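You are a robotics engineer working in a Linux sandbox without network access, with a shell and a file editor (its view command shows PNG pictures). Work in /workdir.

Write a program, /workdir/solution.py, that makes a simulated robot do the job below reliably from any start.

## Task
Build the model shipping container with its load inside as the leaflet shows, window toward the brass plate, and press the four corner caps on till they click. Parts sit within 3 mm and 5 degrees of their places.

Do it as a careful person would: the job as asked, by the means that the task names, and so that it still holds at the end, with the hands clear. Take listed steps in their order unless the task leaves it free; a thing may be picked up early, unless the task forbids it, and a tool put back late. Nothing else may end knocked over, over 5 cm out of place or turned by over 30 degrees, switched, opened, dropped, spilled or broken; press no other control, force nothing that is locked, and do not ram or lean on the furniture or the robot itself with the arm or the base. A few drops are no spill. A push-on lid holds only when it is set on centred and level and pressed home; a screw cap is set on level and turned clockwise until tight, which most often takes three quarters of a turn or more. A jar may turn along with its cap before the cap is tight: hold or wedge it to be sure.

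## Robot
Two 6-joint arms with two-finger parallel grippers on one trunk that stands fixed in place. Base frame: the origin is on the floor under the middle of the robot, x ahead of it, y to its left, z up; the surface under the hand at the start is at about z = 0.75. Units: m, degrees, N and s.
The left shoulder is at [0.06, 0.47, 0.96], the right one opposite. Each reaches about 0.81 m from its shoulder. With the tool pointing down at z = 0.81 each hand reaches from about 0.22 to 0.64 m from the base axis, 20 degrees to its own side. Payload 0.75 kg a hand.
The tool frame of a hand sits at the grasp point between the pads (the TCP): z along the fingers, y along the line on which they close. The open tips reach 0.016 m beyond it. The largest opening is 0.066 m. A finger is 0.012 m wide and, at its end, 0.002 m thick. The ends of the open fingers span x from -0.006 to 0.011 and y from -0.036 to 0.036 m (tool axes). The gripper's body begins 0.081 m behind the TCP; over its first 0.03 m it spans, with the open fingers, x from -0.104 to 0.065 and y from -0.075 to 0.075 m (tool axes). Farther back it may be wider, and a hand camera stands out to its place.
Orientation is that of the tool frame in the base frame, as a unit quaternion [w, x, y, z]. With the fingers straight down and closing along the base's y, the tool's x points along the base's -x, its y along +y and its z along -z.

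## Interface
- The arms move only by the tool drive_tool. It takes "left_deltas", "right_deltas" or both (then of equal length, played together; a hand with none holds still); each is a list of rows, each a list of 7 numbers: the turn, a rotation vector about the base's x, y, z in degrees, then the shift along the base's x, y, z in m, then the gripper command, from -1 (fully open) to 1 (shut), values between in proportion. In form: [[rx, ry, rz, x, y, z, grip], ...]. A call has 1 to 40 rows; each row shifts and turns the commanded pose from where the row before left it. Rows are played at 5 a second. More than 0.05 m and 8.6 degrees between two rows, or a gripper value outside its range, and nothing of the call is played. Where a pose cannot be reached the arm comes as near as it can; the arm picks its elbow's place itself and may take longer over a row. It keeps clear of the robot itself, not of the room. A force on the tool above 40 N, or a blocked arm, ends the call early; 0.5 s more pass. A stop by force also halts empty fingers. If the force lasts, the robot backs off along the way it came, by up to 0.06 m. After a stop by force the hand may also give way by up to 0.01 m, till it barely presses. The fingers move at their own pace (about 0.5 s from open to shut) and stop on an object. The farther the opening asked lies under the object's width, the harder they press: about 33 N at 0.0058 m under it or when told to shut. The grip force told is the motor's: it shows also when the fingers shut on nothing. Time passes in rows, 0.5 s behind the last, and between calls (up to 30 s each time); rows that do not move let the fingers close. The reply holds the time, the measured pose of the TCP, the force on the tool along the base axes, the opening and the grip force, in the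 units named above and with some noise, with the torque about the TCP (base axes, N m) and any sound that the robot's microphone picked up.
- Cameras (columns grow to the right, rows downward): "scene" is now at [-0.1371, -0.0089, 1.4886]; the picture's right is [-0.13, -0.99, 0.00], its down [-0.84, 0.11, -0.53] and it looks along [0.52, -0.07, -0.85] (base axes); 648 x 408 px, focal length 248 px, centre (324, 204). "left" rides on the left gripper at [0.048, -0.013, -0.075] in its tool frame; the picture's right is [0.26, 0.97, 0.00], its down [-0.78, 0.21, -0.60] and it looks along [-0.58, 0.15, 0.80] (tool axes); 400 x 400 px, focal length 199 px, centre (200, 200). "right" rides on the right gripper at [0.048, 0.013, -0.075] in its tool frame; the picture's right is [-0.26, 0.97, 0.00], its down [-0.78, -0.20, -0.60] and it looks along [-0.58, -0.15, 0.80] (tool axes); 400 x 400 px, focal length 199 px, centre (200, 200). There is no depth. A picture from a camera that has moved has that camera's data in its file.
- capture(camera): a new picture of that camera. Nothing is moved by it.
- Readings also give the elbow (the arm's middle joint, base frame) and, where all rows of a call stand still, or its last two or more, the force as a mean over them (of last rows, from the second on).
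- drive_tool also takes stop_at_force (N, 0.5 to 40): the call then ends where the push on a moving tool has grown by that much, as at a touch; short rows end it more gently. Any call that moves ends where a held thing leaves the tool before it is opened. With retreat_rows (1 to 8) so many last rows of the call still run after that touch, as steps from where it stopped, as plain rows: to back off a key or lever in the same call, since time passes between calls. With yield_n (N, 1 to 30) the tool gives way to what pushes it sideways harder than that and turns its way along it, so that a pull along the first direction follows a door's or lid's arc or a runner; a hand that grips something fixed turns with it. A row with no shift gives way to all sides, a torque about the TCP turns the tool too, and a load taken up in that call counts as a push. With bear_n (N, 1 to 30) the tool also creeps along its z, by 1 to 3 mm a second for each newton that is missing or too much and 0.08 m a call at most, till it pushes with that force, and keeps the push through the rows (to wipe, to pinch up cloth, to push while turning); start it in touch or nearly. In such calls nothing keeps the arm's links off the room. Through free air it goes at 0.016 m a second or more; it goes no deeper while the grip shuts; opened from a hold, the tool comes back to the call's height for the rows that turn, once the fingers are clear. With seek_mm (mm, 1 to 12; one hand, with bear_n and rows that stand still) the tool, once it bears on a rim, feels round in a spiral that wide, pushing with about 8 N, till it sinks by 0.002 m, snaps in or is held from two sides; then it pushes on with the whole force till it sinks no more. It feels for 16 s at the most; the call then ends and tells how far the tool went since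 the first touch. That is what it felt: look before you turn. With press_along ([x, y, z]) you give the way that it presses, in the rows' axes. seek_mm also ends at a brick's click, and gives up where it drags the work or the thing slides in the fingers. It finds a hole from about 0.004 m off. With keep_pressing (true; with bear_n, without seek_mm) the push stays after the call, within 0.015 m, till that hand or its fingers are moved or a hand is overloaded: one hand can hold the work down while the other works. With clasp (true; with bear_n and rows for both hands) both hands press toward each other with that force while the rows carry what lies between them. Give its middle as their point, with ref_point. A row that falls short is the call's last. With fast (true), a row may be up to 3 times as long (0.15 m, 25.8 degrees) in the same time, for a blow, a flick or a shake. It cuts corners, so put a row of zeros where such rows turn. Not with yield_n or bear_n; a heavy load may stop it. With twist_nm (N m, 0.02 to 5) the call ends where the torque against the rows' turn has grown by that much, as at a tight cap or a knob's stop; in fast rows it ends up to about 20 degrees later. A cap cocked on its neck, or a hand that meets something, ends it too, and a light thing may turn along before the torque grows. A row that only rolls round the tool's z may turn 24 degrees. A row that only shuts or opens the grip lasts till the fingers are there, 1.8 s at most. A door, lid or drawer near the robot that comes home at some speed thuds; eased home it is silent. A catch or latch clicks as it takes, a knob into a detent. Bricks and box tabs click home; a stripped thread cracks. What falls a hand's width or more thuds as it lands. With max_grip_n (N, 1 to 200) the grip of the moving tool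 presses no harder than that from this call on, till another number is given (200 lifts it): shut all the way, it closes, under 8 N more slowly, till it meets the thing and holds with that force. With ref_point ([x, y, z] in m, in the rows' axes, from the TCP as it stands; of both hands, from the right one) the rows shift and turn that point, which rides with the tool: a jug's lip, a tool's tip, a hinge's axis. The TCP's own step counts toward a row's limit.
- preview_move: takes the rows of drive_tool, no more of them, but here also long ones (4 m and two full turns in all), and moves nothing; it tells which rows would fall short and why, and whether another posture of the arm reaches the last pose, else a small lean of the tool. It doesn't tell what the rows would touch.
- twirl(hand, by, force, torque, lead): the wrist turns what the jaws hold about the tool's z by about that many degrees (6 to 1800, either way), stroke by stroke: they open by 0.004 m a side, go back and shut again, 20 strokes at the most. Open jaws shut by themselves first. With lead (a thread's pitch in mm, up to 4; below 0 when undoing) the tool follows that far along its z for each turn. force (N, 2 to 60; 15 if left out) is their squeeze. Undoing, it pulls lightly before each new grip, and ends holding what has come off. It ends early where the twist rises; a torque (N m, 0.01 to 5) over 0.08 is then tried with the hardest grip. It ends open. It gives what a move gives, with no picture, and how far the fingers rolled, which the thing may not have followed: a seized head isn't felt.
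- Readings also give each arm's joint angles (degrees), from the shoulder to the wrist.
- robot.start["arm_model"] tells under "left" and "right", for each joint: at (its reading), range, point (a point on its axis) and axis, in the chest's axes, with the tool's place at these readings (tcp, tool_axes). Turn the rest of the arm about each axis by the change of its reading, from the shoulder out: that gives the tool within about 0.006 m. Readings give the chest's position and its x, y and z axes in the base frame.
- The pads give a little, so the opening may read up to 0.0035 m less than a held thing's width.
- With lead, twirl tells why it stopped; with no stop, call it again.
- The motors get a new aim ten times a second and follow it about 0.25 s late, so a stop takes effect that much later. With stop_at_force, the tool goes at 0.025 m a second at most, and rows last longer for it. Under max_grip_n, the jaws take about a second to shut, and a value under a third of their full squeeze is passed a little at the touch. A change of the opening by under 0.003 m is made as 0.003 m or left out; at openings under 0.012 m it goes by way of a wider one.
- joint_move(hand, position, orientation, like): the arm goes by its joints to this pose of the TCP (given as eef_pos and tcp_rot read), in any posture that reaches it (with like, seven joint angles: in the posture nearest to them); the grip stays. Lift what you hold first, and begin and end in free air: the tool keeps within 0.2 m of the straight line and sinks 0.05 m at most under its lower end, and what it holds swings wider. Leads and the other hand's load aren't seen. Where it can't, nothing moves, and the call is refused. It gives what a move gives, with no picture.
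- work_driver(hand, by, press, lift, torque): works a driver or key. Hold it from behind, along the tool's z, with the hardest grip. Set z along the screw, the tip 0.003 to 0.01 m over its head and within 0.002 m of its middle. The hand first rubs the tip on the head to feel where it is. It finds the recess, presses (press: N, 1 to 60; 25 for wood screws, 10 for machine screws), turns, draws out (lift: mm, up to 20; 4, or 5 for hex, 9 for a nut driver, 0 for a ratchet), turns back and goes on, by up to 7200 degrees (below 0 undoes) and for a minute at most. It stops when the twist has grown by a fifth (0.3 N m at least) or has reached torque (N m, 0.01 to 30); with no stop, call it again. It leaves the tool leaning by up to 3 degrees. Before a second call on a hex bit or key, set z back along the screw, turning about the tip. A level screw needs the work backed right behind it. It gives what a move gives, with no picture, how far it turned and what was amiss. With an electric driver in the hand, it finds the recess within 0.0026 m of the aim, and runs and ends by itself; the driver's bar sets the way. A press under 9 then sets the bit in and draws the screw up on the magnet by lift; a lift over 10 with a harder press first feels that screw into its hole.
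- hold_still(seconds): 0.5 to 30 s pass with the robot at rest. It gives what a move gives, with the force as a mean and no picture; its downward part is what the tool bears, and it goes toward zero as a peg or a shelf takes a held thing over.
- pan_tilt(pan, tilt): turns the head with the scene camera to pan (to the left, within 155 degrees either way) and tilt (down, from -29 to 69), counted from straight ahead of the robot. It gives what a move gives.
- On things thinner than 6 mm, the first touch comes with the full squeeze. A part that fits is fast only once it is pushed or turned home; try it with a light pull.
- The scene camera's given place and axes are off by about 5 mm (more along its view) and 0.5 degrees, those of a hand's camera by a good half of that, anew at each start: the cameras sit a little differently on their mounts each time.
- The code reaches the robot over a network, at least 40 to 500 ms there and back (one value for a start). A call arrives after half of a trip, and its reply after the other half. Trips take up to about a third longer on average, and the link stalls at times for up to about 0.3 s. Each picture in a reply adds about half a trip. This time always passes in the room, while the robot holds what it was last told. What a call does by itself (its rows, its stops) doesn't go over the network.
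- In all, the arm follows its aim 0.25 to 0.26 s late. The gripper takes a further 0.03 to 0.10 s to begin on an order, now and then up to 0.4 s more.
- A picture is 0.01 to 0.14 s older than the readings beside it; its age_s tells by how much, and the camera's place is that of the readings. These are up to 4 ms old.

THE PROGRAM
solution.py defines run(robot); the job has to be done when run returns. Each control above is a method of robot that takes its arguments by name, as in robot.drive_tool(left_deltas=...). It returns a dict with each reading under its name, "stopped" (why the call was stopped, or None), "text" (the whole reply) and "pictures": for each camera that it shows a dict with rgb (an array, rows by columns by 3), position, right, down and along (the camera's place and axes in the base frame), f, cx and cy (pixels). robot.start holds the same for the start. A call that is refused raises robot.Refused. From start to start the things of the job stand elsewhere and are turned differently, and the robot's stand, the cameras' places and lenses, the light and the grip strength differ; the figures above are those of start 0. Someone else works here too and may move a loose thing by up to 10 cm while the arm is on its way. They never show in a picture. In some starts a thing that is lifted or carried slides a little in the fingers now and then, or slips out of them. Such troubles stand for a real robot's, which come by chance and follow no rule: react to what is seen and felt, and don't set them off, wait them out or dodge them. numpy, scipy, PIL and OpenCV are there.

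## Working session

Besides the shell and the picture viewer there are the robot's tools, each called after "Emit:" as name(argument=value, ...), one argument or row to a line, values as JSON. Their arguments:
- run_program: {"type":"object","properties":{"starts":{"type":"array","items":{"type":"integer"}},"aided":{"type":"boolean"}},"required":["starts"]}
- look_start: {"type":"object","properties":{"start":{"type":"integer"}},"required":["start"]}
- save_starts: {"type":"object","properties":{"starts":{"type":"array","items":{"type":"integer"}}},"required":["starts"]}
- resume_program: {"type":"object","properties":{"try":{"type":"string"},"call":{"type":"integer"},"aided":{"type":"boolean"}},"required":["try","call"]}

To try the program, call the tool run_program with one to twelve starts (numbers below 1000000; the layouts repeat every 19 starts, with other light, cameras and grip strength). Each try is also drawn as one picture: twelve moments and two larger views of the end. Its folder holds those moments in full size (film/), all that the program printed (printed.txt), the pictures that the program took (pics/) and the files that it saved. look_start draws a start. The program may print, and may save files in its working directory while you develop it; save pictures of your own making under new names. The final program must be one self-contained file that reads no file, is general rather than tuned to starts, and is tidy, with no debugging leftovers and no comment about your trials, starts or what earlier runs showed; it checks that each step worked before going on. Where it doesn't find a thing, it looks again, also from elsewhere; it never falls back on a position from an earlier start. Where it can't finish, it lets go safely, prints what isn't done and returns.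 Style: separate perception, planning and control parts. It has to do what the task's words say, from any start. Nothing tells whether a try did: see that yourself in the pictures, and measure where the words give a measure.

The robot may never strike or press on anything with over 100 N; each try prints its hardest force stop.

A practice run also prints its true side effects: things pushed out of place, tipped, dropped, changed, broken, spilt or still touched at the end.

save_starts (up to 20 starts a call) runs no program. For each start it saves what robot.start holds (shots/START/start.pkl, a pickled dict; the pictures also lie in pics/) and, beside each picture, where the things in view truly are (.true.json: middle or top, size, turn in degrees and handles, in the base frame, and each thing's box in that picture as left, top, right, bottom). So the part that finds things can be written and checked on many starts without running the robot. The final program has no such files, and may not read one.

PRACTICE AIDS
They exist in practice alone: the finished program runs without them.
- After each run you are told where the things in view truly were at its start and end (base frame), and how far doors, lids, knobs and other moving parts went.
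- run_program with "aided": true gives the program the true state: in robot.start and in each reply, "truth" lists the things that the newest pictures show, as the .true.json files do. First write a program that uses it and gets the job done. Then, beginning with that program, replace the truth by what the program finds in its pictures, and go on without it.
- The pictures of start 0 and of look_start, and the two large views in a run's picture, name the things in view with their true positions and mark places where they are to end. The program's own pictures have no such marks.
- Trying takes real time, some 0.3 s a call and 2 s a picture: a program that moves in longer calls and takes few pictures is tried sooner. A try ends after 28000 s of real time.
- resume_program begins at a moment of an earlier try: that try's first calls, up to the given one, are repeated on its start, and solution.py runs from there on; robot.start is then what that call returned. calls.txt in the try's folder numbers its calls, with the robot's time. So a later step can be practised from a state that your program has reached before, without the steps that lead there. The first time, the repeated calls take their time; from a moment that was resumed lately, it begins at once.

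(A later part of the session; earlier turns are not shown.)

```bash
cd /workdir && cat src/70_space.py src/75_grasp.py
```

```text
# ======================================================================================
# Planning: free space and paths
# ======================================================================================

DOWN = np.diag([-1.0, 1.0, -1.0])
STAND = Fixture(Shape([block(250, 700, 830, 925, -70, 0)]), np.eye(4))
LEAFLET = Shape([block(60, 220, 0, 250, 280, 0)])


def hand_balls(hand, opening):
    """Balls (middle and radius) that fill the fingers and, with some room to spare, the gripper."""
    side, balls = hand.parent.chain.side, []
    for z in (15, 11, 6, 0, -7, -15, -25, -36, -48, -62):
        low, high, thickness = (np.interp(-z, -FINGER[:, 0], FINGER[:, column]) for column in (1, 2, 3))
        radius = thickness / 2
        balls += [(x, sign * (opening / 2 / MM + radius), z, radius)
                  for x in np.linspace(low + 0.8 * radius, high - 0.8 * radius, 3) for sign in (-1, 1)]
    balls += [(2, y, -97, 25) for y in np.linspace(-58, 58, 7)]
    balls += [(0, 0, z, 45) for z in (-135, -175, -215)]
    balls += [(55, -15 * side, -84, 19), (45, 0, -105, 24), (-45, 0, -115, 24)]
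    balls += [ball for sign in (-1, 1) for ball in ((-80, 8 * sign, -108, 27), (-96, 15 * sign, -93, 13))]
    return np.array(balls) * MM


def load_balls(thing):
    """Balls that fill a held thing's box, in the tool's frame."""
    low, high = thing.shape.low, thing.shape.high
    radius = np.clip((high - low).min() / 2, 6 * MM, 10 * MM)
    axes = [np.linspace(a + min(radius, (b - a) / 2) * 0.7, b - min(radius, (b - a) / 2) * 0.7,
                        int((b - a) / (1.8 * radius)) + 2) for a, b in zip(low, high)]
    points = apply(thing.local, np.array(list(itertools.product(*axes))))
    return np.c_[points, np.full(len(points), radius)]


def lowest_points(tools, balls):
    return (tools[:, 2, :3] @ balls[:, :3].T + tools[:, 2, 3:] - balls[:, 3]).min(1)


def strain(joints, slack=0):
    """A cost that grows as joints near their limits or the arm is stretched; infinite beyond the slack."""
    room = (np.minimum(joints - JOINT_RANGE[0], JOINT_RANGE[1] - joints) + slack) / DEG
    cost = (np.maximum(1 - room / 14, 0) ** 2).sum(-1) + 1.5 * np.maximum(1 - room[..., 2] / 26, 0) ** 2
    return np.where((room > 0).all(-1), cost, np.inf)


class Space:
    """Where a hand can go. A load is carried low; an empty hand keeps above any thing that may have been moved."""

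    FAR = 30 * MM
    TALLEST = 135 * MM

    def __init__(self, belief):
        self.belief, self.zones = belief, [STAND]

    def gaps(self, tools, balls, skip=(), hand=None):
        """For each tool pose, how near the balls come to anything, up to FAR; given a hand, to the other arm too."""
        if len(tools) > 600:
            return np.concatenate([self.gaps(some, balls, skip, hand) for some in np.array_split(tools, 2)])
        points = np.einsum("nij,bj->nbi", tools[:, :3, :3], balls[:, :3]) + tools[:, None, :3, 3]
        gaps = np.minimum(points[..., 2] - balls[:, 3] - TABLE, self.FAR)
        extent = (norm(balls[:, :3], 1) + balls[:, 3]).max() + self.FAR
        for body in self.belief.bodies(hand) + self.zones:
            if body in skip or (hand and body is self.belief.held(hand)):
                continue
            back, solid = inverse(body.pose), body.solid
            near = np.flatnonzero(norm(apply(back, tools[:, :3, 3]) - solid.middle, 1) < solid.radius + extent)
            local = apply(back, points[near])
            outside = np.maximum(solid.low - local, local - solid.high).max(2)
            rows, columns = np.nonzero(outside - balls[:, 3] < gaps[near])
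            gaps[near[rows], columns] = np.minimum(gaps[near[rows], columns],
                                                   solid.distance(local[rows, columns]) - balls[columns, 3])
        return gaps.min(1)

    def balls(self, hand):
        loads = [load_balls(thing) for thing in self.belief.things if thing.parent is hand]
        return np.vstack([hand_balls(hand, hand.opening)] + loads)

    @staticmethod
    def raised(hand, joints, rise):
        """The joints with the tool so much higher, drawn in toward the shoulder as far as that needs."""
        tool = shifted(hand.pose_at(joints), Z * rise)
        inward = unit((hand.parent.chain.shoulder - tool[:3, 3]) * (1, 1, 0))
        options = hand.joints_for(np.array([shifted(tool, inward * step) for step in np.arange(0, 0.15, 0.005)]))
        return options[np.argmax(options[:, 2] >= min(joints[2], 36 * DEG))]

    def ways(self, hand, goal):
        """Lists of joint angles that lead to the goal: first the lowest and plainest, then some that back off."""
        start, balls = hand.parent.joints, self.balls(hand)
        ends = np.array([hand.pose_at(joints) for joints in (start, goal)])
        safe = TABLE + self.TALLEST + (ends[:, 2, 3] - lowest_points(ends, balls)).max()
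        far = norm((ends[1] - ends[0])[:2, 3]) > 40 * MM and not self.belief.held(hand)
        lowest = max(ends[:, 2, 3].min(), safe * far)
        levels = np.unique([lowest, *(max(lowest, ends[:, 2, 3].max()) + np.array([0, 25, 50, 80, 120, 160]) * MM)])
        aside = Y * hand.parent.chain.side * 70 * MM
        backs = [[joints] + [hand.joints_for(shifted(end, step)) for step in (-60 * MM * end[:3, 2], aside)]
                 for joints, end in zip((start, goal), ends)]
        for last, first in itertools.product(backs[1], backs[0]):
            for level in levels:
                rises = [(joints, level - hand.pose_at(joints)[2, 3]) for joints in (first, last)]
                lifts = [self.raised(hand, joints, rise) if rise > 5 * MM else joints for joints, rise in rises]
                yield np.array([start, first, *lifts, last, goal])

    def route(self, hand, goal):
        """Joint angles between which the arm can go straight from where it is to the goal."""
        balls, best = self.balls(hand), (-np.inf, None)
        for stops in self.ways(hand, goal):
            if np.isfinite(strain(stops[norm(stops - stops[0], 1) > 0], 4 * DEG)).all():
                path = np.vstack([np.linspace(a, b, int(np.abs(b - a) @ (50, 50, 40, 20, 20, 10)) + 2)
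                                  for a, b in zip(stops, stops[1:])])
                tools = np.array([hand.pose_at(joints) for joints in path])
                gaps = self.gaps(tools, balls, hand=hand)
                gone = np.r_[0, np.cumsum(norm(np.diff(tools[:, :3, 3], axis=0), 1))]
                needed = np.minimum(gaps[0] + 0.15 * gone, gaps[-1] + 0.15 * (gone[-1] - gone)).clip(max=20 * MM)
                if gaps.min() > min(gaps[0], gaps[-1], 4 * MM) - 2 * MM:
                    best = max(best, ((gaps - needed).min(), stops[1:]), key=lambda item: item[0])
            if best[0] > -2 * MM:
                break
        if best[1] is None:
            raise Trouble("the way is not free")
        return best[1]


class Viewer:
    """Chooses where to hold a hand's camera."""

    def __init__(self, space):
        self.space, self.belief = space, space.belief
        tilts = [np.eye(3)] + [rot(rot(Z * angle)[:, 0] * tilt * DEG)
                               for tilt in (20, 38, 55) for angle in np.arange(8) * np.pi / 4]
        self.turns = np.array([pose(matrix=tilt @ rot(Z * angle) @ DOWN)
                               for tilt in tilts for angle in np.arange(12) * np.pi / 6])

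    def choose(self, sample, target, points, distances, earlier=(), facing=None, near=None, high=False):
        """The joints that best show the points, with the target at one of the distances ahead of the fingers.

        The sample is a picture of the hand's camera. A view is worth less the more it is like an earlier
        picture, the less it looks along the directions given as facing, and the farther the joints are from
        those given as near, or else from where they are. If high, the hand keeps above parts that are not known.
        """
        hand, balls = sample.hand, self.space.balls(sample.hand)
        tools = np.vstack([pose(target) @ self.turns @ pose((0.29 * distance - 26 * MM, 0, -distance))
                           for distance in distances])
        joints = hand.joints_for(tools)
        near, weights = (hand.parent.joints, (1, 1, 1, 0.7, 0.7, 0.5)) if near is None else (near, (0, 0, 0, 2, 0, 3))
        costs = 0.15 * strain(joints) + 0.1 * np.abs(joints - near) @ weights
        apart = (tools - self.belief.other(hand).pose)[:, 1] @ (0, 0, -WRIST_TO_TOOL, 1) * hand.parent.chain.side
        fit = np.isfinite(costs) & (apart > 0.12) & (lowest_points(tools, balls) > TABLE + high * 155 * MM)
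        tools, joints, costs = tools[fit], joints[fit], costs[fit]
        cameras = tools @ hand.camera.local
        rays = points - cameras[:, None, :3, 3]
        pixels = np.int32(sample.pixels(np.einsum("nji,npj->npi", cameras[:, :3, :3], rays))).clip(0, sample.size - 1)
        lengths = norm(rays, 2)
        worth = shrunk(sample.free, 15)[pixels[..., 1], pixels[..., 0]] * ((0.1 + min(distances)) / lengths).clip(max=1)
        if facing is not None:
            worth = worth * (0.25 + norm(rays @ np.transpose(facing), 2) / lengths)
        for picture in earlier:
            before = points - picture.pose[:3, 3]
            alike = np.exp(((rays * before).sum(2) / lengths / norm(before, 1) - 1) / 0.12)
            worth = worth * (1 - picture.shows(points) * (0.35 + 0.5 * alike))
        order = np.argsort(costs - worth.mean(1) / worth.mean(1).max(initial=1e-6))[:600]
        order = order[self.space.gaps(tools[order], balls, hand=hand) > 28 * MM][:40]
        if not len(order):
            raise Trouble("there is no place to look from")
        for body in self.belief.bodies(hand):
            back = inverse(body.pose)
            if norm(apply(back, target) - body.shape.middle) < 0.2 + body.shape.radius:
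                for index, eye in zip(order, apply(back, cameras[order, :3, 3])):
                    worth[index] *= ~body.solid.hides(eye, apply(back, points), -1.5 * MM)
        worth = worth[order].mean(1)
        return joints[order[np.argmin(costs[order] - worth / max(worth.max(), 1e-6))]]


# ======================================================================================
# Planning: grips, and how a part gets to its place
# ======================================================================================

class Grip:
    """A way to hold a part: closing along the y of a frame on it, leaning about that axis, more or less deep."""

    def __init__(self, frame, width, lean, shallow):
        matrix = rot(Y * lean) @ DOWN
        self.frame, self.width, self.tool = frame, width, frame @ pose(-matrix @ (PADS + Z * shallow), matrix)
        self.cost = 0.5 * (min(abs(lean), 50 * DEG) / (25 * DEG)) ** 2 + shallow / (4 * MM)


def grips_for(kind, upward=1.0):
    """The grips worth trying on a part whose axis points so much upward: across it, and if it lies, also endwise."""
    heights, leans = [kind.grip_height], np.arange(-42, 43, 7) if upward > 0.7 else np.arange(-174, 181, 6)
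    if upward < -0.7:
        heights = [kind.height - kind.grip_height]
    if upward <= 0.7 and abs(heights[0] - kind.height / 2) > 4 * MM:
        heights.append(kind.height / 2)
    frames = [(pose(Z * height), kind.width) for height in heights]
    if abs(upward) <= 0.7 and kind.height < 52 * MM:
        frames += [(pose(kind.shape.middle, rot(X * sign * np.pi / 2)), kind.height) for sign in (-1, 1)]
    return [Grip(frame, width, lean * DEG, shallow * MM)
            for frame, width in frames for lean in leans for shallow in (0, 2.5)]


class Prod(Grip):
    """A way to hold the end of one finger squarely before the +y face of a post, the tool tipped away from it."""

    GAP, OPENING = 4 * MM, 14 * MM

    def __init__(self, lean, side):
        super().__init__(pose((0, POST.width / 2 + self.GAP, POST.grip_height)), 0, lean, 0)
        self.end = pose((3 * MM, -side * (self.OPENING / 2 + 2.5 * MM), 16 * MM))
        matrix = rot(Y * lean) @ rot(X * -22 * DEG) @ DOWN * (side, side, 1)
        self.tool = self.frame @ pose(matrix=matrix) @ inverse(self.end)


class Station:
    """A pose where a part is taken up or put down, and the turns of the part that are all the same there.

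    depth: how far the part slides in. play: how far it may be off, along its x and y, and still go in.
    """

    def __init__(self, local, turns, depth=0.0, play=(2 * MM, 0.7 * MM)):
        self.local, self.turns, self.depth, self.play = local, turns, depth, np.array(play)
        self.lift = max(depth, 8 * MM) + 16 * MM

    @property
    def place(self):
        return self.local

    @property
    def home(self):
        return self.local

    @property
    def mouth(self):
        return shifted(self.place, Z * self.depth)


class Touch:
    """How a hand meets a part at a station: by which grip, with the part turned how, opened how wide."""

    def __init__(self, hand, grip, turn_about, opening, station):
        self.hand, self.grip, self.turn, self.opening, self.station = hand, grip, turn_about, opening, station

    def tool(self, place):
        return place @ self.turn @ self.grip.tool


def way_up(tools):
    """The direction nearest to straight up in which open fingers pass along a part."""
    up = Z - tools[..., :3, 1] * tools[..., 2:3, 1]
    return up / norm(up, -1)[..., None].clip(1e-6)


class Planner:
    """Finds grips that suit both ends of a move, by way of free spots if there is none."""

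    CLEAR = 40 * MM
    RELAY = 4.0

    def __init__(self, space):
        self.space, self.belief, self.least_gap = space, space.belief, 1 * MM

    def rate(self, hand, grips, station, skip, roughly=False):
        """The cost of each of these equally wide grips at the station, with the best turn and opening for it."""
        tools = station.place @ station.turns[:, None] @ np.array([grip.tool for grip in grips])
        costs = np.where((tools[..., 2, 2] < -0.55) & (np.abs(tools[..., 2, 1]) < 0.6), 0.0, np.inf)
        open_ = np.isfinite(costs)
        tools, lifted = tools[open_], tools[open_]
        lifted[:, 2, 3] += station.lift
        joints = hand.joints_for(tools)
        cost = strain(joints) + strain(hand.joints_for(lifted)) + 0.1 * joints[:, 5] ** 2
        cost += 0.3 * (1 + tools[:, 2, 2]) + 3 * tools[:, 2, 1] ** 2
        cost += 4 * np.maximum(tools[:, 1, 2] * hand.parent.chain.side, 0) ** 2 * isinstance(station, Seat)
        openings = np.minimum(np.maximum(grips[0].width + np.array([14, 6]) * MM, (22 * MM, 14 * MM)), WIDEST)
        wide, left = np.zeros(len(tools), int), np.flatnonzero(np.isfinite(cost))
        steps = np.array([0] if roughly else [0, 0.2, 0.5, 1]) * max(station.lift, self.CLEAR)
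        passing = np.repeat(tools[left, None], len(steps), 1)
        passing[..., :3, 3] += way_up(tools[left])[:, None] * steps[:, None]
        extras = []
        for opening in openings[int(roughly or isinstance(station, Seat)):]:
            gaps = self.space.gaps(passing.reshape(-1, 4, 4), hand_balls(hand, opening), skip)
            gaps = gaps.reshape(-1, len(steps)).min(1)
            extras.append(np.where(gaps > self.least_gap, np.maximum(1 - gaps / (5 * MM), 0) * 1.5, np.inf))
        extras = np.array(extras) + np.array([0, 0.7])[:len(extras), None]
        cost[left] += extras.min(0)
        wide[left] = extras.argmin(0) + 2 - len(extras)
        costs[open_], widths = cost, np.zeros(costs.shape)
        widths[open_] = openings[wide]
        return costs.min(0), [Touch(hand, grips[index], station.turns[best], widths[best, index], station)
                              for index, best in enumerate(costs.argmin(0))]

    def table(self, thing, grips, station, roughly=False):
        """The costs and touches of all grips of both hands at a station."""
        rated = [self.rate(hand, list(alike), station, [thing], roughly) for hand in self.belief.hands.values()
                 for _, alike in itertools.groupby(grips, lambda grip: grip.width)]
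        return np.concatenate([costs for costs, _ in rated]), [touch for _, touches in rated for touch in touches]

    def spots(self, thing, handy):
        """Free level spots to put a part down, well apart from each other; if handy, a few near its own arm."""
        area = Finder.AREA[::7].copy()
        area[:, 2] = ground(self.belief, area, thing)
        reach = min(thing.shape.radius, 45 * MM) + 14 * MM
        ring = np.array([rot(Z * angle)[:, 0] * reach for angle in np.arange(8) * np.pi / 4])
        level = np.all([ground(self.belief, area + step, thing) == area[:, 2] for step in ring], 0)
        area = area[level & (self.belief.table_room(area) > reach + 25 * MM) & (area[:, 0] < 0.58)]
        room = np.full(len(area), 0.1)
        for body in self.belief.things + self.belief.fixtures:
            if body is not thing and getattr(body, "kind", None) is not BOARD:
                room = np.minimum(room, body.solid.distance(apply(inverse(body.pose), area + Z * 8 * MM)))
        chosen, far = [], np.abs(norm((area - Chain(side_of(thing)).shoulder)[:, :2], 1) - 0.38)
        for index in np.argsort(handy * 0.4 * far - room):
            if room[index] > reach and all(norm(area[index] - other) > 0.06 for other in chosen):
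                chosen.append(area[index])
        return chosen[:4 if handy else 24]

    def stopovers(self, thing, upward=1.0):
        """Stations on free spots, each with an extra cost. A part that is let go askew rights itself."""
        kind, tipping = thing.kind, np.arctan2(thing.kind.width, thing.kind.height)
        stances, turns, yaws = [(0, 3 * (kind in WALLS))], kind.turns, np.arange(0, 360 / (kind.folds or 360), 22.5)
        if upward <= 0.7:
            shares = np.array([-0.5, -0.25, 0, 0.25, 0.5])
            stances = [(share * tipping, abs(share)) for share in shares] + [(np.pi, 0)] * int(upward < -0.7)
            stances += [(sign * np.pi / 2 + share * (np.pi / 2 - tipping), abs(share))
                        for sign in (-1, 1) for share in (shares if upward < -0.7 else [0])]
            turns, yaws = kind.turns[np.abs(kind.turns[:, 1, 1]) > 0.999], np.arange(0, 180, 30)
        return [(Station(flat_pose(*spot, yaw * DEG) @ kind.resting(rot(Y * angle)), turns), 3 * extra)
                for spot in self.spots(thing, upward <= 0.7) for yaw in yaws for angle, extra in stances]

    def plan(self, thing, start, goal, variety):
        """The touches at both ends of the next move of a part toward the goal; tighter ones if need be.

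        The variety is how much chance adds to the costs, so that a move that failed is not merely repeated.
        """
        try:
            for self.least_gap in 1 * MM, -1 * MM:
                touches = self.next_move(thing, start, goal, variety)
                if touches:
                    return touches
        finally:
            self.least_gap = 1 * MM
        raise Trouble(f"no grip brings the {thing.kind.name} to its place")

    def next_move(self, thing, start, goal, variety):
        grips = grips_for(thing.kind, start.place[2, 2])
        own = np.tile([grip.cost for grip in grips], 2) + RANDOM.uniform(0, variety, 2 * len(grips))
        (first, takes), (last, leaves) = self.table(thing, grips, start), self.table(thing, grips, goal)
        best = np.argmin(first + own + last)
        direct = (first + own + last)[best]
        worth_a_detour = direct > 1.5 * self.RELAY + variety and np.isfinite(first).any()
        stations, checked = self.stopovers(thing, start.place[2, 2]) if worth_a_detour else [], {}
        costs = np.array([self.table(thing, grips, station, True)[0] + extra for station, extra in stations])
        while stations:
            onward = (costs + own + last).min(1) + self.RELAY
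            for _ in range(2):
                onward = np.minimum(onward, (costs + own + (costs + onward[:, None]).min(0)).min(1) + self.RELAY)
            totals = first + own + costs + onward[:, None]
            index, choice = np.unravel_index(totals.argmin(), totals.shape)
            if totals.min() >= direct:
                break
            if index in checked:
                note("plan by a stopover", totals.min(), direct, checked[index][choice].station.place[:3, 2:].T)
                return takes[choice], checked[index][choice]
            exact, checked[index] = self.table(thing, grips, stations[index][0])
            costs[index] = exact + stations[index][1]
        note("plan direct", direct)
        return (takes[best], leaves[best]) if np.isfinite(direct) else None

    def best_turn(self, thing, station):
        """The turn in which the hand that holds a part best brings it to the station, or None if it cannot."""
        hand = thing.parent
        places = np.array([shifted(station.place, Z * station.lift * share) for share in (0, 0.5, 1)])
        tools = places @ station.turns[:, None] @ inverse(thing.local)
        gaps = self.space.gaps(tools.reshape(-1, 4, 4), hand_balls(hand, hand.opening + 4 * MM), [thing])
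        gaps = gaps.reshape(-1, 3).min(1)
        costs = strain(hand.joints_for(tools), 4 * DEG).max(1) + np.maximum(1 - gaps / (2 * MM), 0)
        costs += np.where(gaps > -2 * MM, 2.0 * (np.arange(len(gaps)) > 0), np.inf)
        return station.turns[costs.argmin()] if np.isfinite(costs.min()) else None

    def prod(self, seat):
        """The best touch for pushing on one of the outer faces of the post in a seat."""
        grips = [Prod(lean * DEG, side) for lean in range(-42, 43, 7) for side in (-1, 1)]
        outward = np.array([step for step in POST.turns if step[2, 2] > 0 and step[:3, 1] @ seat.local[:3, 3] > 0])
        costs, touches = self.table(seat.part, grips, Station(seat.home, outward))
        if np.isinf(costs).all():
            raise Trouble("no hand gets at the post")
        return touches[np.argmin(costs + [touch.grip.cost for touch in touches])]

    def anywhere(self, thing):
        """Stations to get rid of a held part: upright if that can be, and else the way it hangs in the fingers."""
        yield from [] if thing.kind in WALLS else [station for station, _ in self.stopovers(thing)]
        hanging = thing.kind.resting(DOWN @ thing.local[:3, :3])
        for spot, yaw in itertools.product(self.spots(thing, True), (0, 45, -45)):
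            yield Station(flat_pose(*spot, yaw * DEG) @ hanging, thing.kind.turns[:1])
```

```bash
cd /workdir && cat src/78_slide.py src/80_move.py
```

```text
# ======================================================================================
# Planning: the leaflet, and where the plinth has to stand for it
# ======================================================================================

class Seat(Station):
    """A station on the plinth for one part, in millimetres and degrees.

    guides: the seats whose parts make the recess or the slots for it.
    """

    def __init__(self, plinth, kind, x, y, z, depth, play=(0.9, 0.9), yaw=0, guides=()):
        super().__init__(flat_pose(x * MM, y * MM, z * MM, yaw * DEG), kind.turns, depth * MM, np.array(play) * MM)
        self.plinth, self.kind, self.guides, self.part = plinth, kind, guides, None

    @property
    def home(self):
        return self.plinth.pose @ self.local

    @property
    def place(self):
        """Where the part has to go, given where its guides have come to stand."""
        place, guides = self.local, [guide for guide in self.guides if guide.part]
        if len(guides) == len(self.guides) == 1:
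            below = guides[0].part.local
            place = flat_pose(*below[:2, 3], place[2, 3], yaw_of(below))
        elif len(guides) == 2:
            first, second = (apply(guide.part.local, Z * POST.height + 7 * MM * np.round(
                unit((self.local - guide.local)[:3, 3]) * 0.7)) for guide in guides)
            along = (second - first) * np.sign((second - first) @ place[:3, 0])
            place = flat_pose(*(first + second)[:2] / 2, place[2, 3], np.arctan2(along[1], along[0]))
        return self.plinth.pose @ place

    def meets(self, part):
        """Whether the part is of this seat's kind, and stands in it or at its mouth."""
        offset = part.middle - apply(self.place, part.shape.middle)
        return (part.kind is self.kind and tilt_of(part.pose) < 25 * DEG and norm(offset[:2]) < 10 * MM
                and -5 * MM < offset[2] < self.depth + 5 * MM)

    def takes(self, part, slack=1.0):
        """Whether the part sits here, well within what the task allows. Along a wall, the posts see to that."""
        error = twist_between(self.home, part.pose) * (1, 1, bool(self.kind.folds), self.kind not in WALLS, 1, 1)
        rise = (apply(inverse(self.home) @ part.pose, part.shape.corners) - part.shape.corners)[:, 2].max()
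        note("seat", self.kind.name, error / spread(1, 1, 1, 1), rise / MM)
        turned = norm(error[:2] if self.kind is POST else error[:3])
        return turned < slack * 4.2 * DEG and max(norm(error[3:]), rise) < slack * 2.7 * MM


def leaflet(plinth):
    """The steps of the leaflet. The plinth's x runs toward the door, and its -y toward the brass plate."""
    seat = functools.partial(Seat, plinth)
    pallets = [seat(PALLET, x, 0, 17.7, 5) for x in (-64, 0, 64)]
    load = [seat(kind, x, 0, 28.7, 5, guides=[pallet])
            for kind, x, pallet in zip((BIN, MARBLE, DRUM), (-64, 0, 64), pallets)]
    posts = [seat(POST, x, y, 22.7, 99) for x, y in RODS]

    def wall(kind, first, second):
        x, y = np.mean([RODS[first], RODS[second]], 0)
        return seat(kind, x, y, 22.7, 85, (1.1, 0.7), 90 if x else 0, [posts[first], posts[second]])

    return [pallets, load, [seat(BIN, -64, 0, 57.7, 4, guides=load[:1])], posts,
            [wall(SHORT_WALL, 0, 1), wall(LONG_WALL, 1, 3)], [wall(WINDOW, 0, 2), wall(DOOR, 2, 3)],
            [seat(ROOF, 0, 0, 108.2, 13.5)], [seat(CAP, x, y, 111.7, 10) for x, y in RODS]]


def state_of(plinth):
    return np.array([[*plinth.pose[:2, 3], yaw_of(plinth.pose)]])


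def effort(side, seat, states):
    """Roughly what it costs that arm to reach over the seat, for each (x, y, yaw) of the plinth."""
    count, leans = seat.kind.folds or 8, np.arange(0, 43, 7) * DEG
    turns = np.exp(1j * (states[:, 2:] + yaw_of(seat.local) + np.arange(count) * 2 * np.pi / count))
    shoulder = Chain(side).shoulder
    spots = (states[:, :2] - shoulder[:2]) @ (1, 1j) + np.exp(1j * states[:, 2]) * (seat.local[:2, 3] @ (1, 1j))
    flat = np.abs(spots[:, None, None] + 0.21 * turns[..., None] * np.sin(leans)).min(1)
    height = TABLE + seat.local[2, 3] + seat.lift + seat.kind.grip_height + 0.21 * np.cos(leans) - shoulder[2]
    stretch = np.maximum(np.hypot(flat, height) - 0.565, 0) / 0.025
    return np.minimum((0.5 * (leans / (25 * DEG)) ** 2 + 1.2 * stretch ** 2 + 9 * (stretch > 1.1)).min(1), 12)


def side_of(thing):
    return 1 if thing.middle[1] > -0.03 else -1


def pair_up(parts, seats):
    """Which of the parts of one kind should go to which seat, so that each arm has least to stretch."""
    costs = [[effort(side_of(part), seat, state_of(seat.plinth))[0] for seat in seats] for part in parts]
    return [(parts[row], seats[column]) for row, column in zip(*linear_sum_assignment(costs))]


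def next_aim(kind, play, misses, doubt):
    """The twist from a station's mouth that is likeliest to fit, given those that did not and the filter's doubt."""
    if not misses:
        return np.zeros(6)
    half = kind.shape.high[:2] * bool(kind.folds)
    guesses = RANDOM.standard_t(3, (1500, 6)) * (0, 0, 0.25 * MM / max(half[0], 25 * MM), 0.6 * MM, 0.6 * MM, 0)
    guesses[:, 3:5] += RANDOM.multivariate_normal((0, 0), doubt[3:5, 3:5], len(guesses), check_valid="ignore")

    def fit(aims):
        gaps = np.abs(aims[:, None] - guesses)
        return (gaps[..., 3:5] + gaps[..., 2:3] * half[::-1] < play).all(-1)

    aims = guesses[:300] * (1, 1, 0.5, 1, 1, 1)
    return aims[(fit(aims) @ np.prod(1 - 0.85 * fit(np.array(misses)), 0)).argmax()]


class Slider:
    """Plans pulls on the rods that bring the plinth to where both arms can work on it."""

    GYRATION = 0.15
    CELL = 4 * MM
    CORNER = np.array([0.1, -0.5])

    def __init__(self, belief, plinth, seats):
        self.belief, self.plinth = belief, plinth
        self.seats = [seat for seat in seats if not seat.part]
        self.loose = [thing for thing in belief.things if thing.parent is None and thing is not plinth]
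        cells = np.mgrid[:175, :250].reshape(2, -1).T * self.CELL + self.CORNER
        points = np.c_[cells, np.full(len(cells), TABLE + 8 * MM)]
        room = belief.table_room(points) + 16 * MM
        for body in self.loose + belief.fixtures:
            room = np.minimum(room, body.solid.distance(apply(inverse(body.pose), points)))
        self.room = room.reshape(175, 250)
        rim = PLINTH.shape.marks[PLINTH.shape.marks[:, 0, 2] < MM, 0]
        self.outline = rim[np.r_[::8, np.argsort(-norm(rim, 1))[:8]], :2] @ (1, 1j)

    def clearance(self, states):
        points = (states[:, :2] - self.CORNER) @ (1, 1j) + np.exp(1j * states[:, 2]) * self.outline[:, None]
        cells = np.int32(np.array([points.real, points.imag]) / self.CELL + 0.5)
        return self.room[cells[0].clip(0, 174), cells[1].clip(0, 249)].min(0)

    def cost(self, states):
        """The effort of all that is left to build, each part being set by the arm on whose side it lies."""
        total = 0
        for kind in PARTS:
            seats = [seat for seat in self.seats if seat.kind is kind]
            if seats:
                left, right = (np.array([effort(side, seat, states) for seat in seats]) for side in (1, -1))
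                relay = 12 if kind in WALLS else Planner.RELAY
                left, right = np.minimum(left, right + relay), np.minimum(right, left + relay)
                count = sum(side_of(thing) > 0 for thing in self.loose if thing.kind is kind)
                total = total + right.sum(0) + np.sort(left - right, 0)[:count].sum(0)
        return total

    @classmethod
    def dragged(cls, states, rods, shifts):
        """The states after short pulls on a rod; rods and shifts are complex numbers."""
        arms = np.exp(1j * states[:, 2]) * rods
        yaws = states[:, 2] + (arms.conj() * shifts).imag / (cls.GYRATION ** 2 + np.abs(arms) ** 2)
        middles = states[:, :2] @ (1, 1j) + arms + shifts - np.exp(1j * yaws) * rods
        return np.c_[middles.real, middles.imag, yaws]

    def plan(self):
        """First pulls (rod, shift) of the best ways found, the best first; none if the plinth stands well."""
        states = state_of(self.plinth)
        pulls = np.array([(complex(x, y) * MM, length * np.exp(1j * angle)) for x, y in RODS
                          for angle in np.arange(16) * np.pi / 8 for length in (0.025, 0.05, 0.08, 0.12)])
        bar, least = self.cost(states)[0], min(self.clearance(states)[0] - MM, 9 * MM)
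        spent, firsts, found = np.zeros(1), None, []
        for _ in range(4):
            before, pull = np.divmod(np.arange(len(states) * len(pulls)), len(pulls))
            states, (rods, shifts) = states[before], pulls[pull].T
            start = states[:, :2] @ (1, 1j) + np.exp(1j * states[:, 2]) * rods
            good = np.any([np.maximum(np.abs(start - shoulder), np.abs(start + shifts - shoulder)) < 0.62
                           for shoulder in (0.06 + 0.47j, 0.06 - 0.47j)], 0)
            for _ in range(6):
                states = self.dragged(states, rods, shifts / 6)
                good[good] = self.clearance(states[good]) > least
            spent = spent[before] + 0.8 + 6 * np.abs(shifts)
            firsts = pull if firsts is None else firsts[before]
            order = np.flatnonzero(good)[np.argsort(spent[good], kind="stable")]
            order = order[np.unique(np.round(states[order] / (0.012, 0.015, 5 * DEG)), axis=0, return_index=True)[1]]
            if not len(order):
                break
            totals = self.cost(states[order]) + spent[order]
            found += [(total, first) for total, first in zip(totals, firsts[order]) if total < bar - 0.3]
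            kept = order[np.argsort(totals)[:40]]
            states, spent, firsts = states[kept], spent[kept], firsts[kept]
        note("slide", bar, sorted(found)[:1])
        return [pulls[first] for first in dict.fromkeys(first for _, first in sorted(found))][:10]

    def course(self, rod, shift):
        """The poses of a rod's foot during a pull on it."""
        states, count = [state_of(self.plinth)], int(abs(shift) / (4 * MM))
        for _ in range(count):
            states.append(self.dragged(states[-1], rod, shift / count))
        return [flat_pose(x, y, self.plinth.pose[2, 3], yaw) @ pose((rod.real, rod.imag, 0))
                for x, y, yaw in np.vstack(states)]

    def choose(self, planner):
        """The touch, the rod and its course for the best pull that a hand can make, or None."""
        grips = [Grip(pose(Z * ROD.grip_height), ROD.width, lean * DEG, 0) for lean in range(-35, 36, 7)]
        for rod, shift in self.plan():
            course, options = self.course(rod, shift), []
            for hand, turn_about in itertools.product(self.belief.hands.values(), ROD.turns):
                first, touches = planner.rate(hand, grips, Station(course[0], turn_about[None], 70 * MM), [])
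                costs = first + [grip.cost for grip in grips]
                for place in course[len(course) // 2], course[-1]:
                    station = Station(place, turn_about[None], 70 * MM)
                    costs = costs + planner.rate(hand, grips, station, [self.plinth])[0] / 2
                options += zip(costs, touches)
            cost, touch = min(options, key=lambda option: option[0])
            if np.isfinite(cost):
                return touch, rod, course
        return None


# ======================================================================================
# Control: the link to the robot, and moving one arm
# ======================================================================================

class Link:
    """Calls the robot and hands its readings on to the belief."""

    def __init__(self, robot, belief):
        self.robot, self.belief, self.clicked = robot, belief, False
        self.lenses, self.offsets = dict(robot.start["pictures"]), {name: [] for name in SIDES}
        self.read(robot.start)

    def call(self, control, **arguments):
        try:
            reply = getattr(self.robot, control)(**arguments)
        except self.robot.Refused as refusal:
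            raise Trouble(f"{control} was refused ({refusal})") from None
        self.clicked |= any(sound in reply["text"] for sound in ("click", "snap"))
        if "left_eef_pos" in reply:
            self.read(reply)
        return reply

    def read(self, reply):
        for name, hand in self.belief.hands.items():
            matrix = Rotation.from_quat(np.roll(reply[f"{name}_tcp_rot"], -1)).as_matrix()
            joints = np.delete(reply[f"{name}_joint angles"], 2) * DEG
            joints = hand.parent.chain.fit(joints, pose(reply[f"{name}_eef_pos"], matrix))
            self.belief.read(hand, joints, reply[f"{name}_gripper_width"])

    def capture(self, name):
        """A picture. A hand camera's place tells whether the arm has crept since its last reading."""
        data = self.lenses[name] = self.call("capture", camera=name)["pictures"][name]
        if name in SIDES:
            hand, tool = self.belief.hands[name], camera_pose(data) @ inverse(CAMERA_MOUNT[name])
            read = hand.parent.chain.tool(hand.parent.joints)
            self.offsets[name].append(np.r_[twist_between(tool, read)[:3], (read - tool)[:3, 3]])
            offset = np.median(self.offsets[name], 0)
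            tool = shifted(tool @ turn(offset[:3]), offset[3:])
            self.belief.read(hand, hand.parent.chain.solve(tool), hand.opening)
        return data


def eased(rows):
    """Shares of a way that takes so many rows at full speed, with a gentle start and end."""
    count = np.arange(int(np.ceil(rows)) + 2) + 0.5
    speeds = np.minimum(np.minimum(count, count[::-1]) / 2, 1)
    return np.cumsum(speeds) / speeds.sum()


class Arm:
    """Moves one arm. A joint stays off its command by a lag that depends on which way it turns.

    LAGS holds these for both ways, and SAGS what gravity adds to them for each metre of lever.
    """

    LAGS = np.array([[-0.15, -0.27, 0.03, -0.14, -0.13, -0.18], [0.12, 0, 0.73, 0.2, 0.3, 0.13]]) * DEG
    SAGS = np.array([[0, 1.36, 0, 2.9, 1.3, 0], [0, 4.1, 0, 2.9, 1.3, 0]]) * DEG
    SCATTER = np.array([0.08, 0.14, 0.17, 0.11, 0.15, 0.13]) * DEG
    STIFFNESS = np.array([58, 260, 240, 80, 90, 9])
    CHOICES = np.array(list(itertools.product((0, 1), repeat=6))[1:])

    def __init__(self, link, space, hand):
        self.link, self.space, self.hand, self.chain = link, space, hand, hand.parent.chain
        self.learnt, self.aim, self.sent, self.grip = np.zeros((2, 6)), None, None, -1.0
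        self.home = self.chain.solve(pose((0.36, 0.5 * self.chain.side, 1.05), DOWN))

    @property
    def joints(self):
        return self.hand.parent.joints

    def band(self, joints):
        """The command under which the joints rest at these angles, and by how much it can vary."""
        tool, points, axes = self.chain.forward(joints)
        levers = np.cross(np.repeat([points[3], tool[:3, 3]], 3, 0) - points, axes)[:, 2]
        forward, backward = self.LAGS + self.SAGS * levers + self.learnt
        return joints - (backward + forward) / 2, (backward - forward) / 2

    def jump(self, joints):
        """Goes by the robot's own joint move, after which the command is known exactly."""
        self.aim = self.band(joints)[0]
        self.sent = self.chain.tool(self.aim)
        self.link.call("joint_move", hand=self.hand.name, position=self.sent[:3, 3].tolist(),
                       orientation=np.roll(Rotation.from_matrix(self.sent[:3, :3]).as_quat(), 1).tolist(),
                       like=np.insert(self.aim / DEG, 2, 0).tolist())

    def rows_to(self, start, end):
        """Rows are taken in rounded numbers, so each makes up for what the last one left."""
        tool = self.chain.tool(end)
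        turned, shift = (rot_vector(tool @ inverse(self.sent)) / DEG).round(2), (tool - self.sent)[:3, 3].round(4)
        if norm(turned) < 8.4 and norm(shift) < 0.049:
            self.sent = pose(self.sent[:3, 3] + shift, rot(turned * DEG) @ self.sent[:3, :3])
            return [np.r_[turned, shift, self.grip].tolist()]
        return self.rows_to(start, (start + end) / 2) + self.rows_to((start + end) / 2, end)

    def command(self, aims, **options):
        """Plays commanded joint angles, one to a row."""
        rows = [row for start, end in zip([self.aim, *aims], aims) for row in self.rows_to(start, end)]
        self.aim = aims[-1]
        for first in range(0, len(rows), 40):
            options[f"{self.hand.name}_deltas"] = rows[first:first + 40]
            stop = self.link.call("drive_tool", **options)["stopped"]
            if stop:
                with contextlib.suppress(Trouble):
                    self.jump(self.joints)
                raise Trouble(f"the {self.hand.name} arm was stopped ({stop})")

    def bend(self, force):
        """How far the commands must lead the joints for the tool to exert that force."""
        return force @ self.chain.jacobian(self.joints)[3:] / self.STIFFNESS

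    def follow(self, path, force=None, relax=True):
        """Takes the joints along a path. Give a force (or zeros) wherever the tool may touch something."""
        steps = np.diff([self.joints, *path], axis=0)
        ways = np.clip(steps / (0.004 * DEG), -1, 1) * (np.abs(steps).sum(0) > 0.02 * DEG)
        rests, halves = np.swapaxes([self.band(joints) for joints in (self.joints, *path)], 0, 1)
        leads = ways * halves[1:] + (0 if force is None else self.bend(force))
        aims = rests[1:] + leads
        self.command([rests[0] + 0.7 * leads[0], *aims, aims[-1], aims[-1]] + [rests[-1]] * relax)
        if force is None:
            way = ways[-1] * (np.abs(steps[-3:].sum(0)) > 0.08 * DEG)
            error = np.clip(self.joints - path[-1], -0.4 * DEG, 0.4 * DEG)
            self.learnt = 0.97 * self.learnt + (0.12 * np.abs(way) + 0.06 * np.array([way, -way])) * error

    def relax(self):
        self.command([self.band(self.joints)[0]] * 2)

    def travel(self, goal):
        """Goes to these joint angles, around whatever is in the way, and slowly down among the things."""
        path, balls = [self.joints], self.space.balls(self.hand)
        for stop in self.space.route(self.hand, goal):
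            tools = np.array([self.chain.tool(joints) for joints in np.linspace(path[-1], stop, 5)])
            twists = np.array([twist_between(first, second) for first, second in zip(tools, tools[1:])])
            rows = 4 * max(norm(twists[:, :3], 1).max() / (7.5 * DEG), norm(twists[:, 3:], 1).max() / (40 * MM))
            first, last = lowest_points(tools[::4], balls)
            if last < TABLE + ROD_TOP:
                rows = max(rows, (first - last) / (12 * MM))
            if rows > 0.02:
                path += list(path[-1] + eased(rows)[:, None] * (stop - path[-1]))
        if len(path) > 1:
            self.follow(np.array(path[1:]))

    def park(self):
        if norm(self.joints - self.home) > 8 * DEG:
            self.travel(self.home)

    def line(self, tool, stride):
        start = self.hand.pose
        twist = twist_between(start, tool)
        shares = eased(max(norm(twist[3:]) / stride, norm(twist[:3]) / (4 * DEG)))
        path = self.hand.joints_for(np.array([nudge(start, twist * share) for share in shares]))
        if not np.isfinite(strain(path, 6 * DEG)).all():
            raise Trouble(f"the {self.hand.name} arm does not reach")
        return path

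    def straight(self, tool, stride=12 * MM, force=None):
        self.follow(self.line(tool, stride), force)

    def rise(self, shift):
        """Moves clear of what the tool may touch, as far along the shift as the arm reaches."""
        tools = np.array([shifted(self.hand.pose, shift * share) for share in np.linspace(1, 0, 9)])
        self.straight(tools[np.isfinite(strain(self.hand.joints_for(tools), 6 * DEG)).argmax()], 8 * MM, np.zeros(3))

    def trim(self, goal, local, tolerances, force=None):
        """One small move of a frame that rides on the tool, by those joints whose scatter is worth it."""
        now = self.hand.pose @ local
        error = twist_between(now, goal) / tolerances
        rows = adjoint(inverse(shifted(now, -self.hand.pose[:3, 3]))) @ self.chain.jacobian(self.joints)
        rows = rows / tolerances[:, None] * self.CHOICES[:, None]
        across = rows.transpose(0, 2, 1)
        steps = np.linalg.solve(across @ rows + np.eye(6) / (3 * DEG) ** 2, (across @ error)[..., None])
        costs = ((error - (rows @ steps)[..., 0]) ** 2).sum(1) + ((rows * self.SCATTER) ** 2).sum((1, 2))
        self.follow(self.joints + steps[costs.argmin()].T, force)

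    def settle(self, goal, local, tolerances, tries, force=None):
        """Brings a frame that rides on the tool within the tolerances of the goal, if so many moves do it."""
        for _ in range(tries):
            error = np.abs(twist_between(self.hand.pose @ local, goal))
            if (error < tolerances).all():
                break
            if norm(error[3:]) > 5 * MM or norm(error[:3]) > 2.5 * DEG:
                self.straight(goal @ inverse(local), 8 * MM, force)
            else:
                self.trim(goal, local, tolerances, force)
        note("settled", _, twist_between(goal, self.hand.pose @ local) / spread(1, 1, 1, 1))

    def swung(self, joints, local, drop):
        """The joints after the shoulder alone, which adds no scatter sideways, has lowered a frame on the tool."""
        point = (self.hand.pose_at(joints) @ local)[:3, 3]
        rate = np.cross(self.chain.forward(joints)[2][1], point - self.chain.shoulder)[2]
        return joints - np.eye(6)[1] * drop / rate

    def swing(self, local, drop, force=None):
        self.follow(np.linspace(self.joints, self.swung(self.joints, local, drop), 4)[1:], force)

    def drag(self, tools):
        """Follows the tool poses against a drag, which it learns on the way."""
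        force = 6 * unit((tools[-1] - tools[0])[:3, 3])
        for part in np.array_split(self.hand.joints_for(np.array(tools[1:] + tools[-1:] * 4)), len(tools) // 4 + 1):
            self.follow(part, force, relax=False)
            rows = self.chain.jacobian(self.joints)[3:] / np.sqrt(self.STIFFNESS)
            behind = (self.chain.tool(part[-1]) - self.chain.tool(self.joints))[:3, 3]
            force = force + 0.6 * np.linalg.solve(rows @ rows.T, behind)
            note("drag", behind / MM, force)
            if norm(force) > 26:
                break
        self.relax()

    def open(self, width):
        if abs(self.hand.opening - width) > 1.5 * MM or self.grip == 1:
            self.grip = max(1 - 2 * float(width) / WIDEST, -1.0)
            self.command([self.aim] * 2)

    def shut(self, squeeze=200):
        self.grip = 1.0
        self.command([self.aim] * (3 if squeeze > 30 else 8), max_grip_n=squeeze)

    def holds(self, width):
        return self.grip == 1 and max(width - 4.5 * MM, width / 2) < self.hand.opening < width + 2 * MM
```

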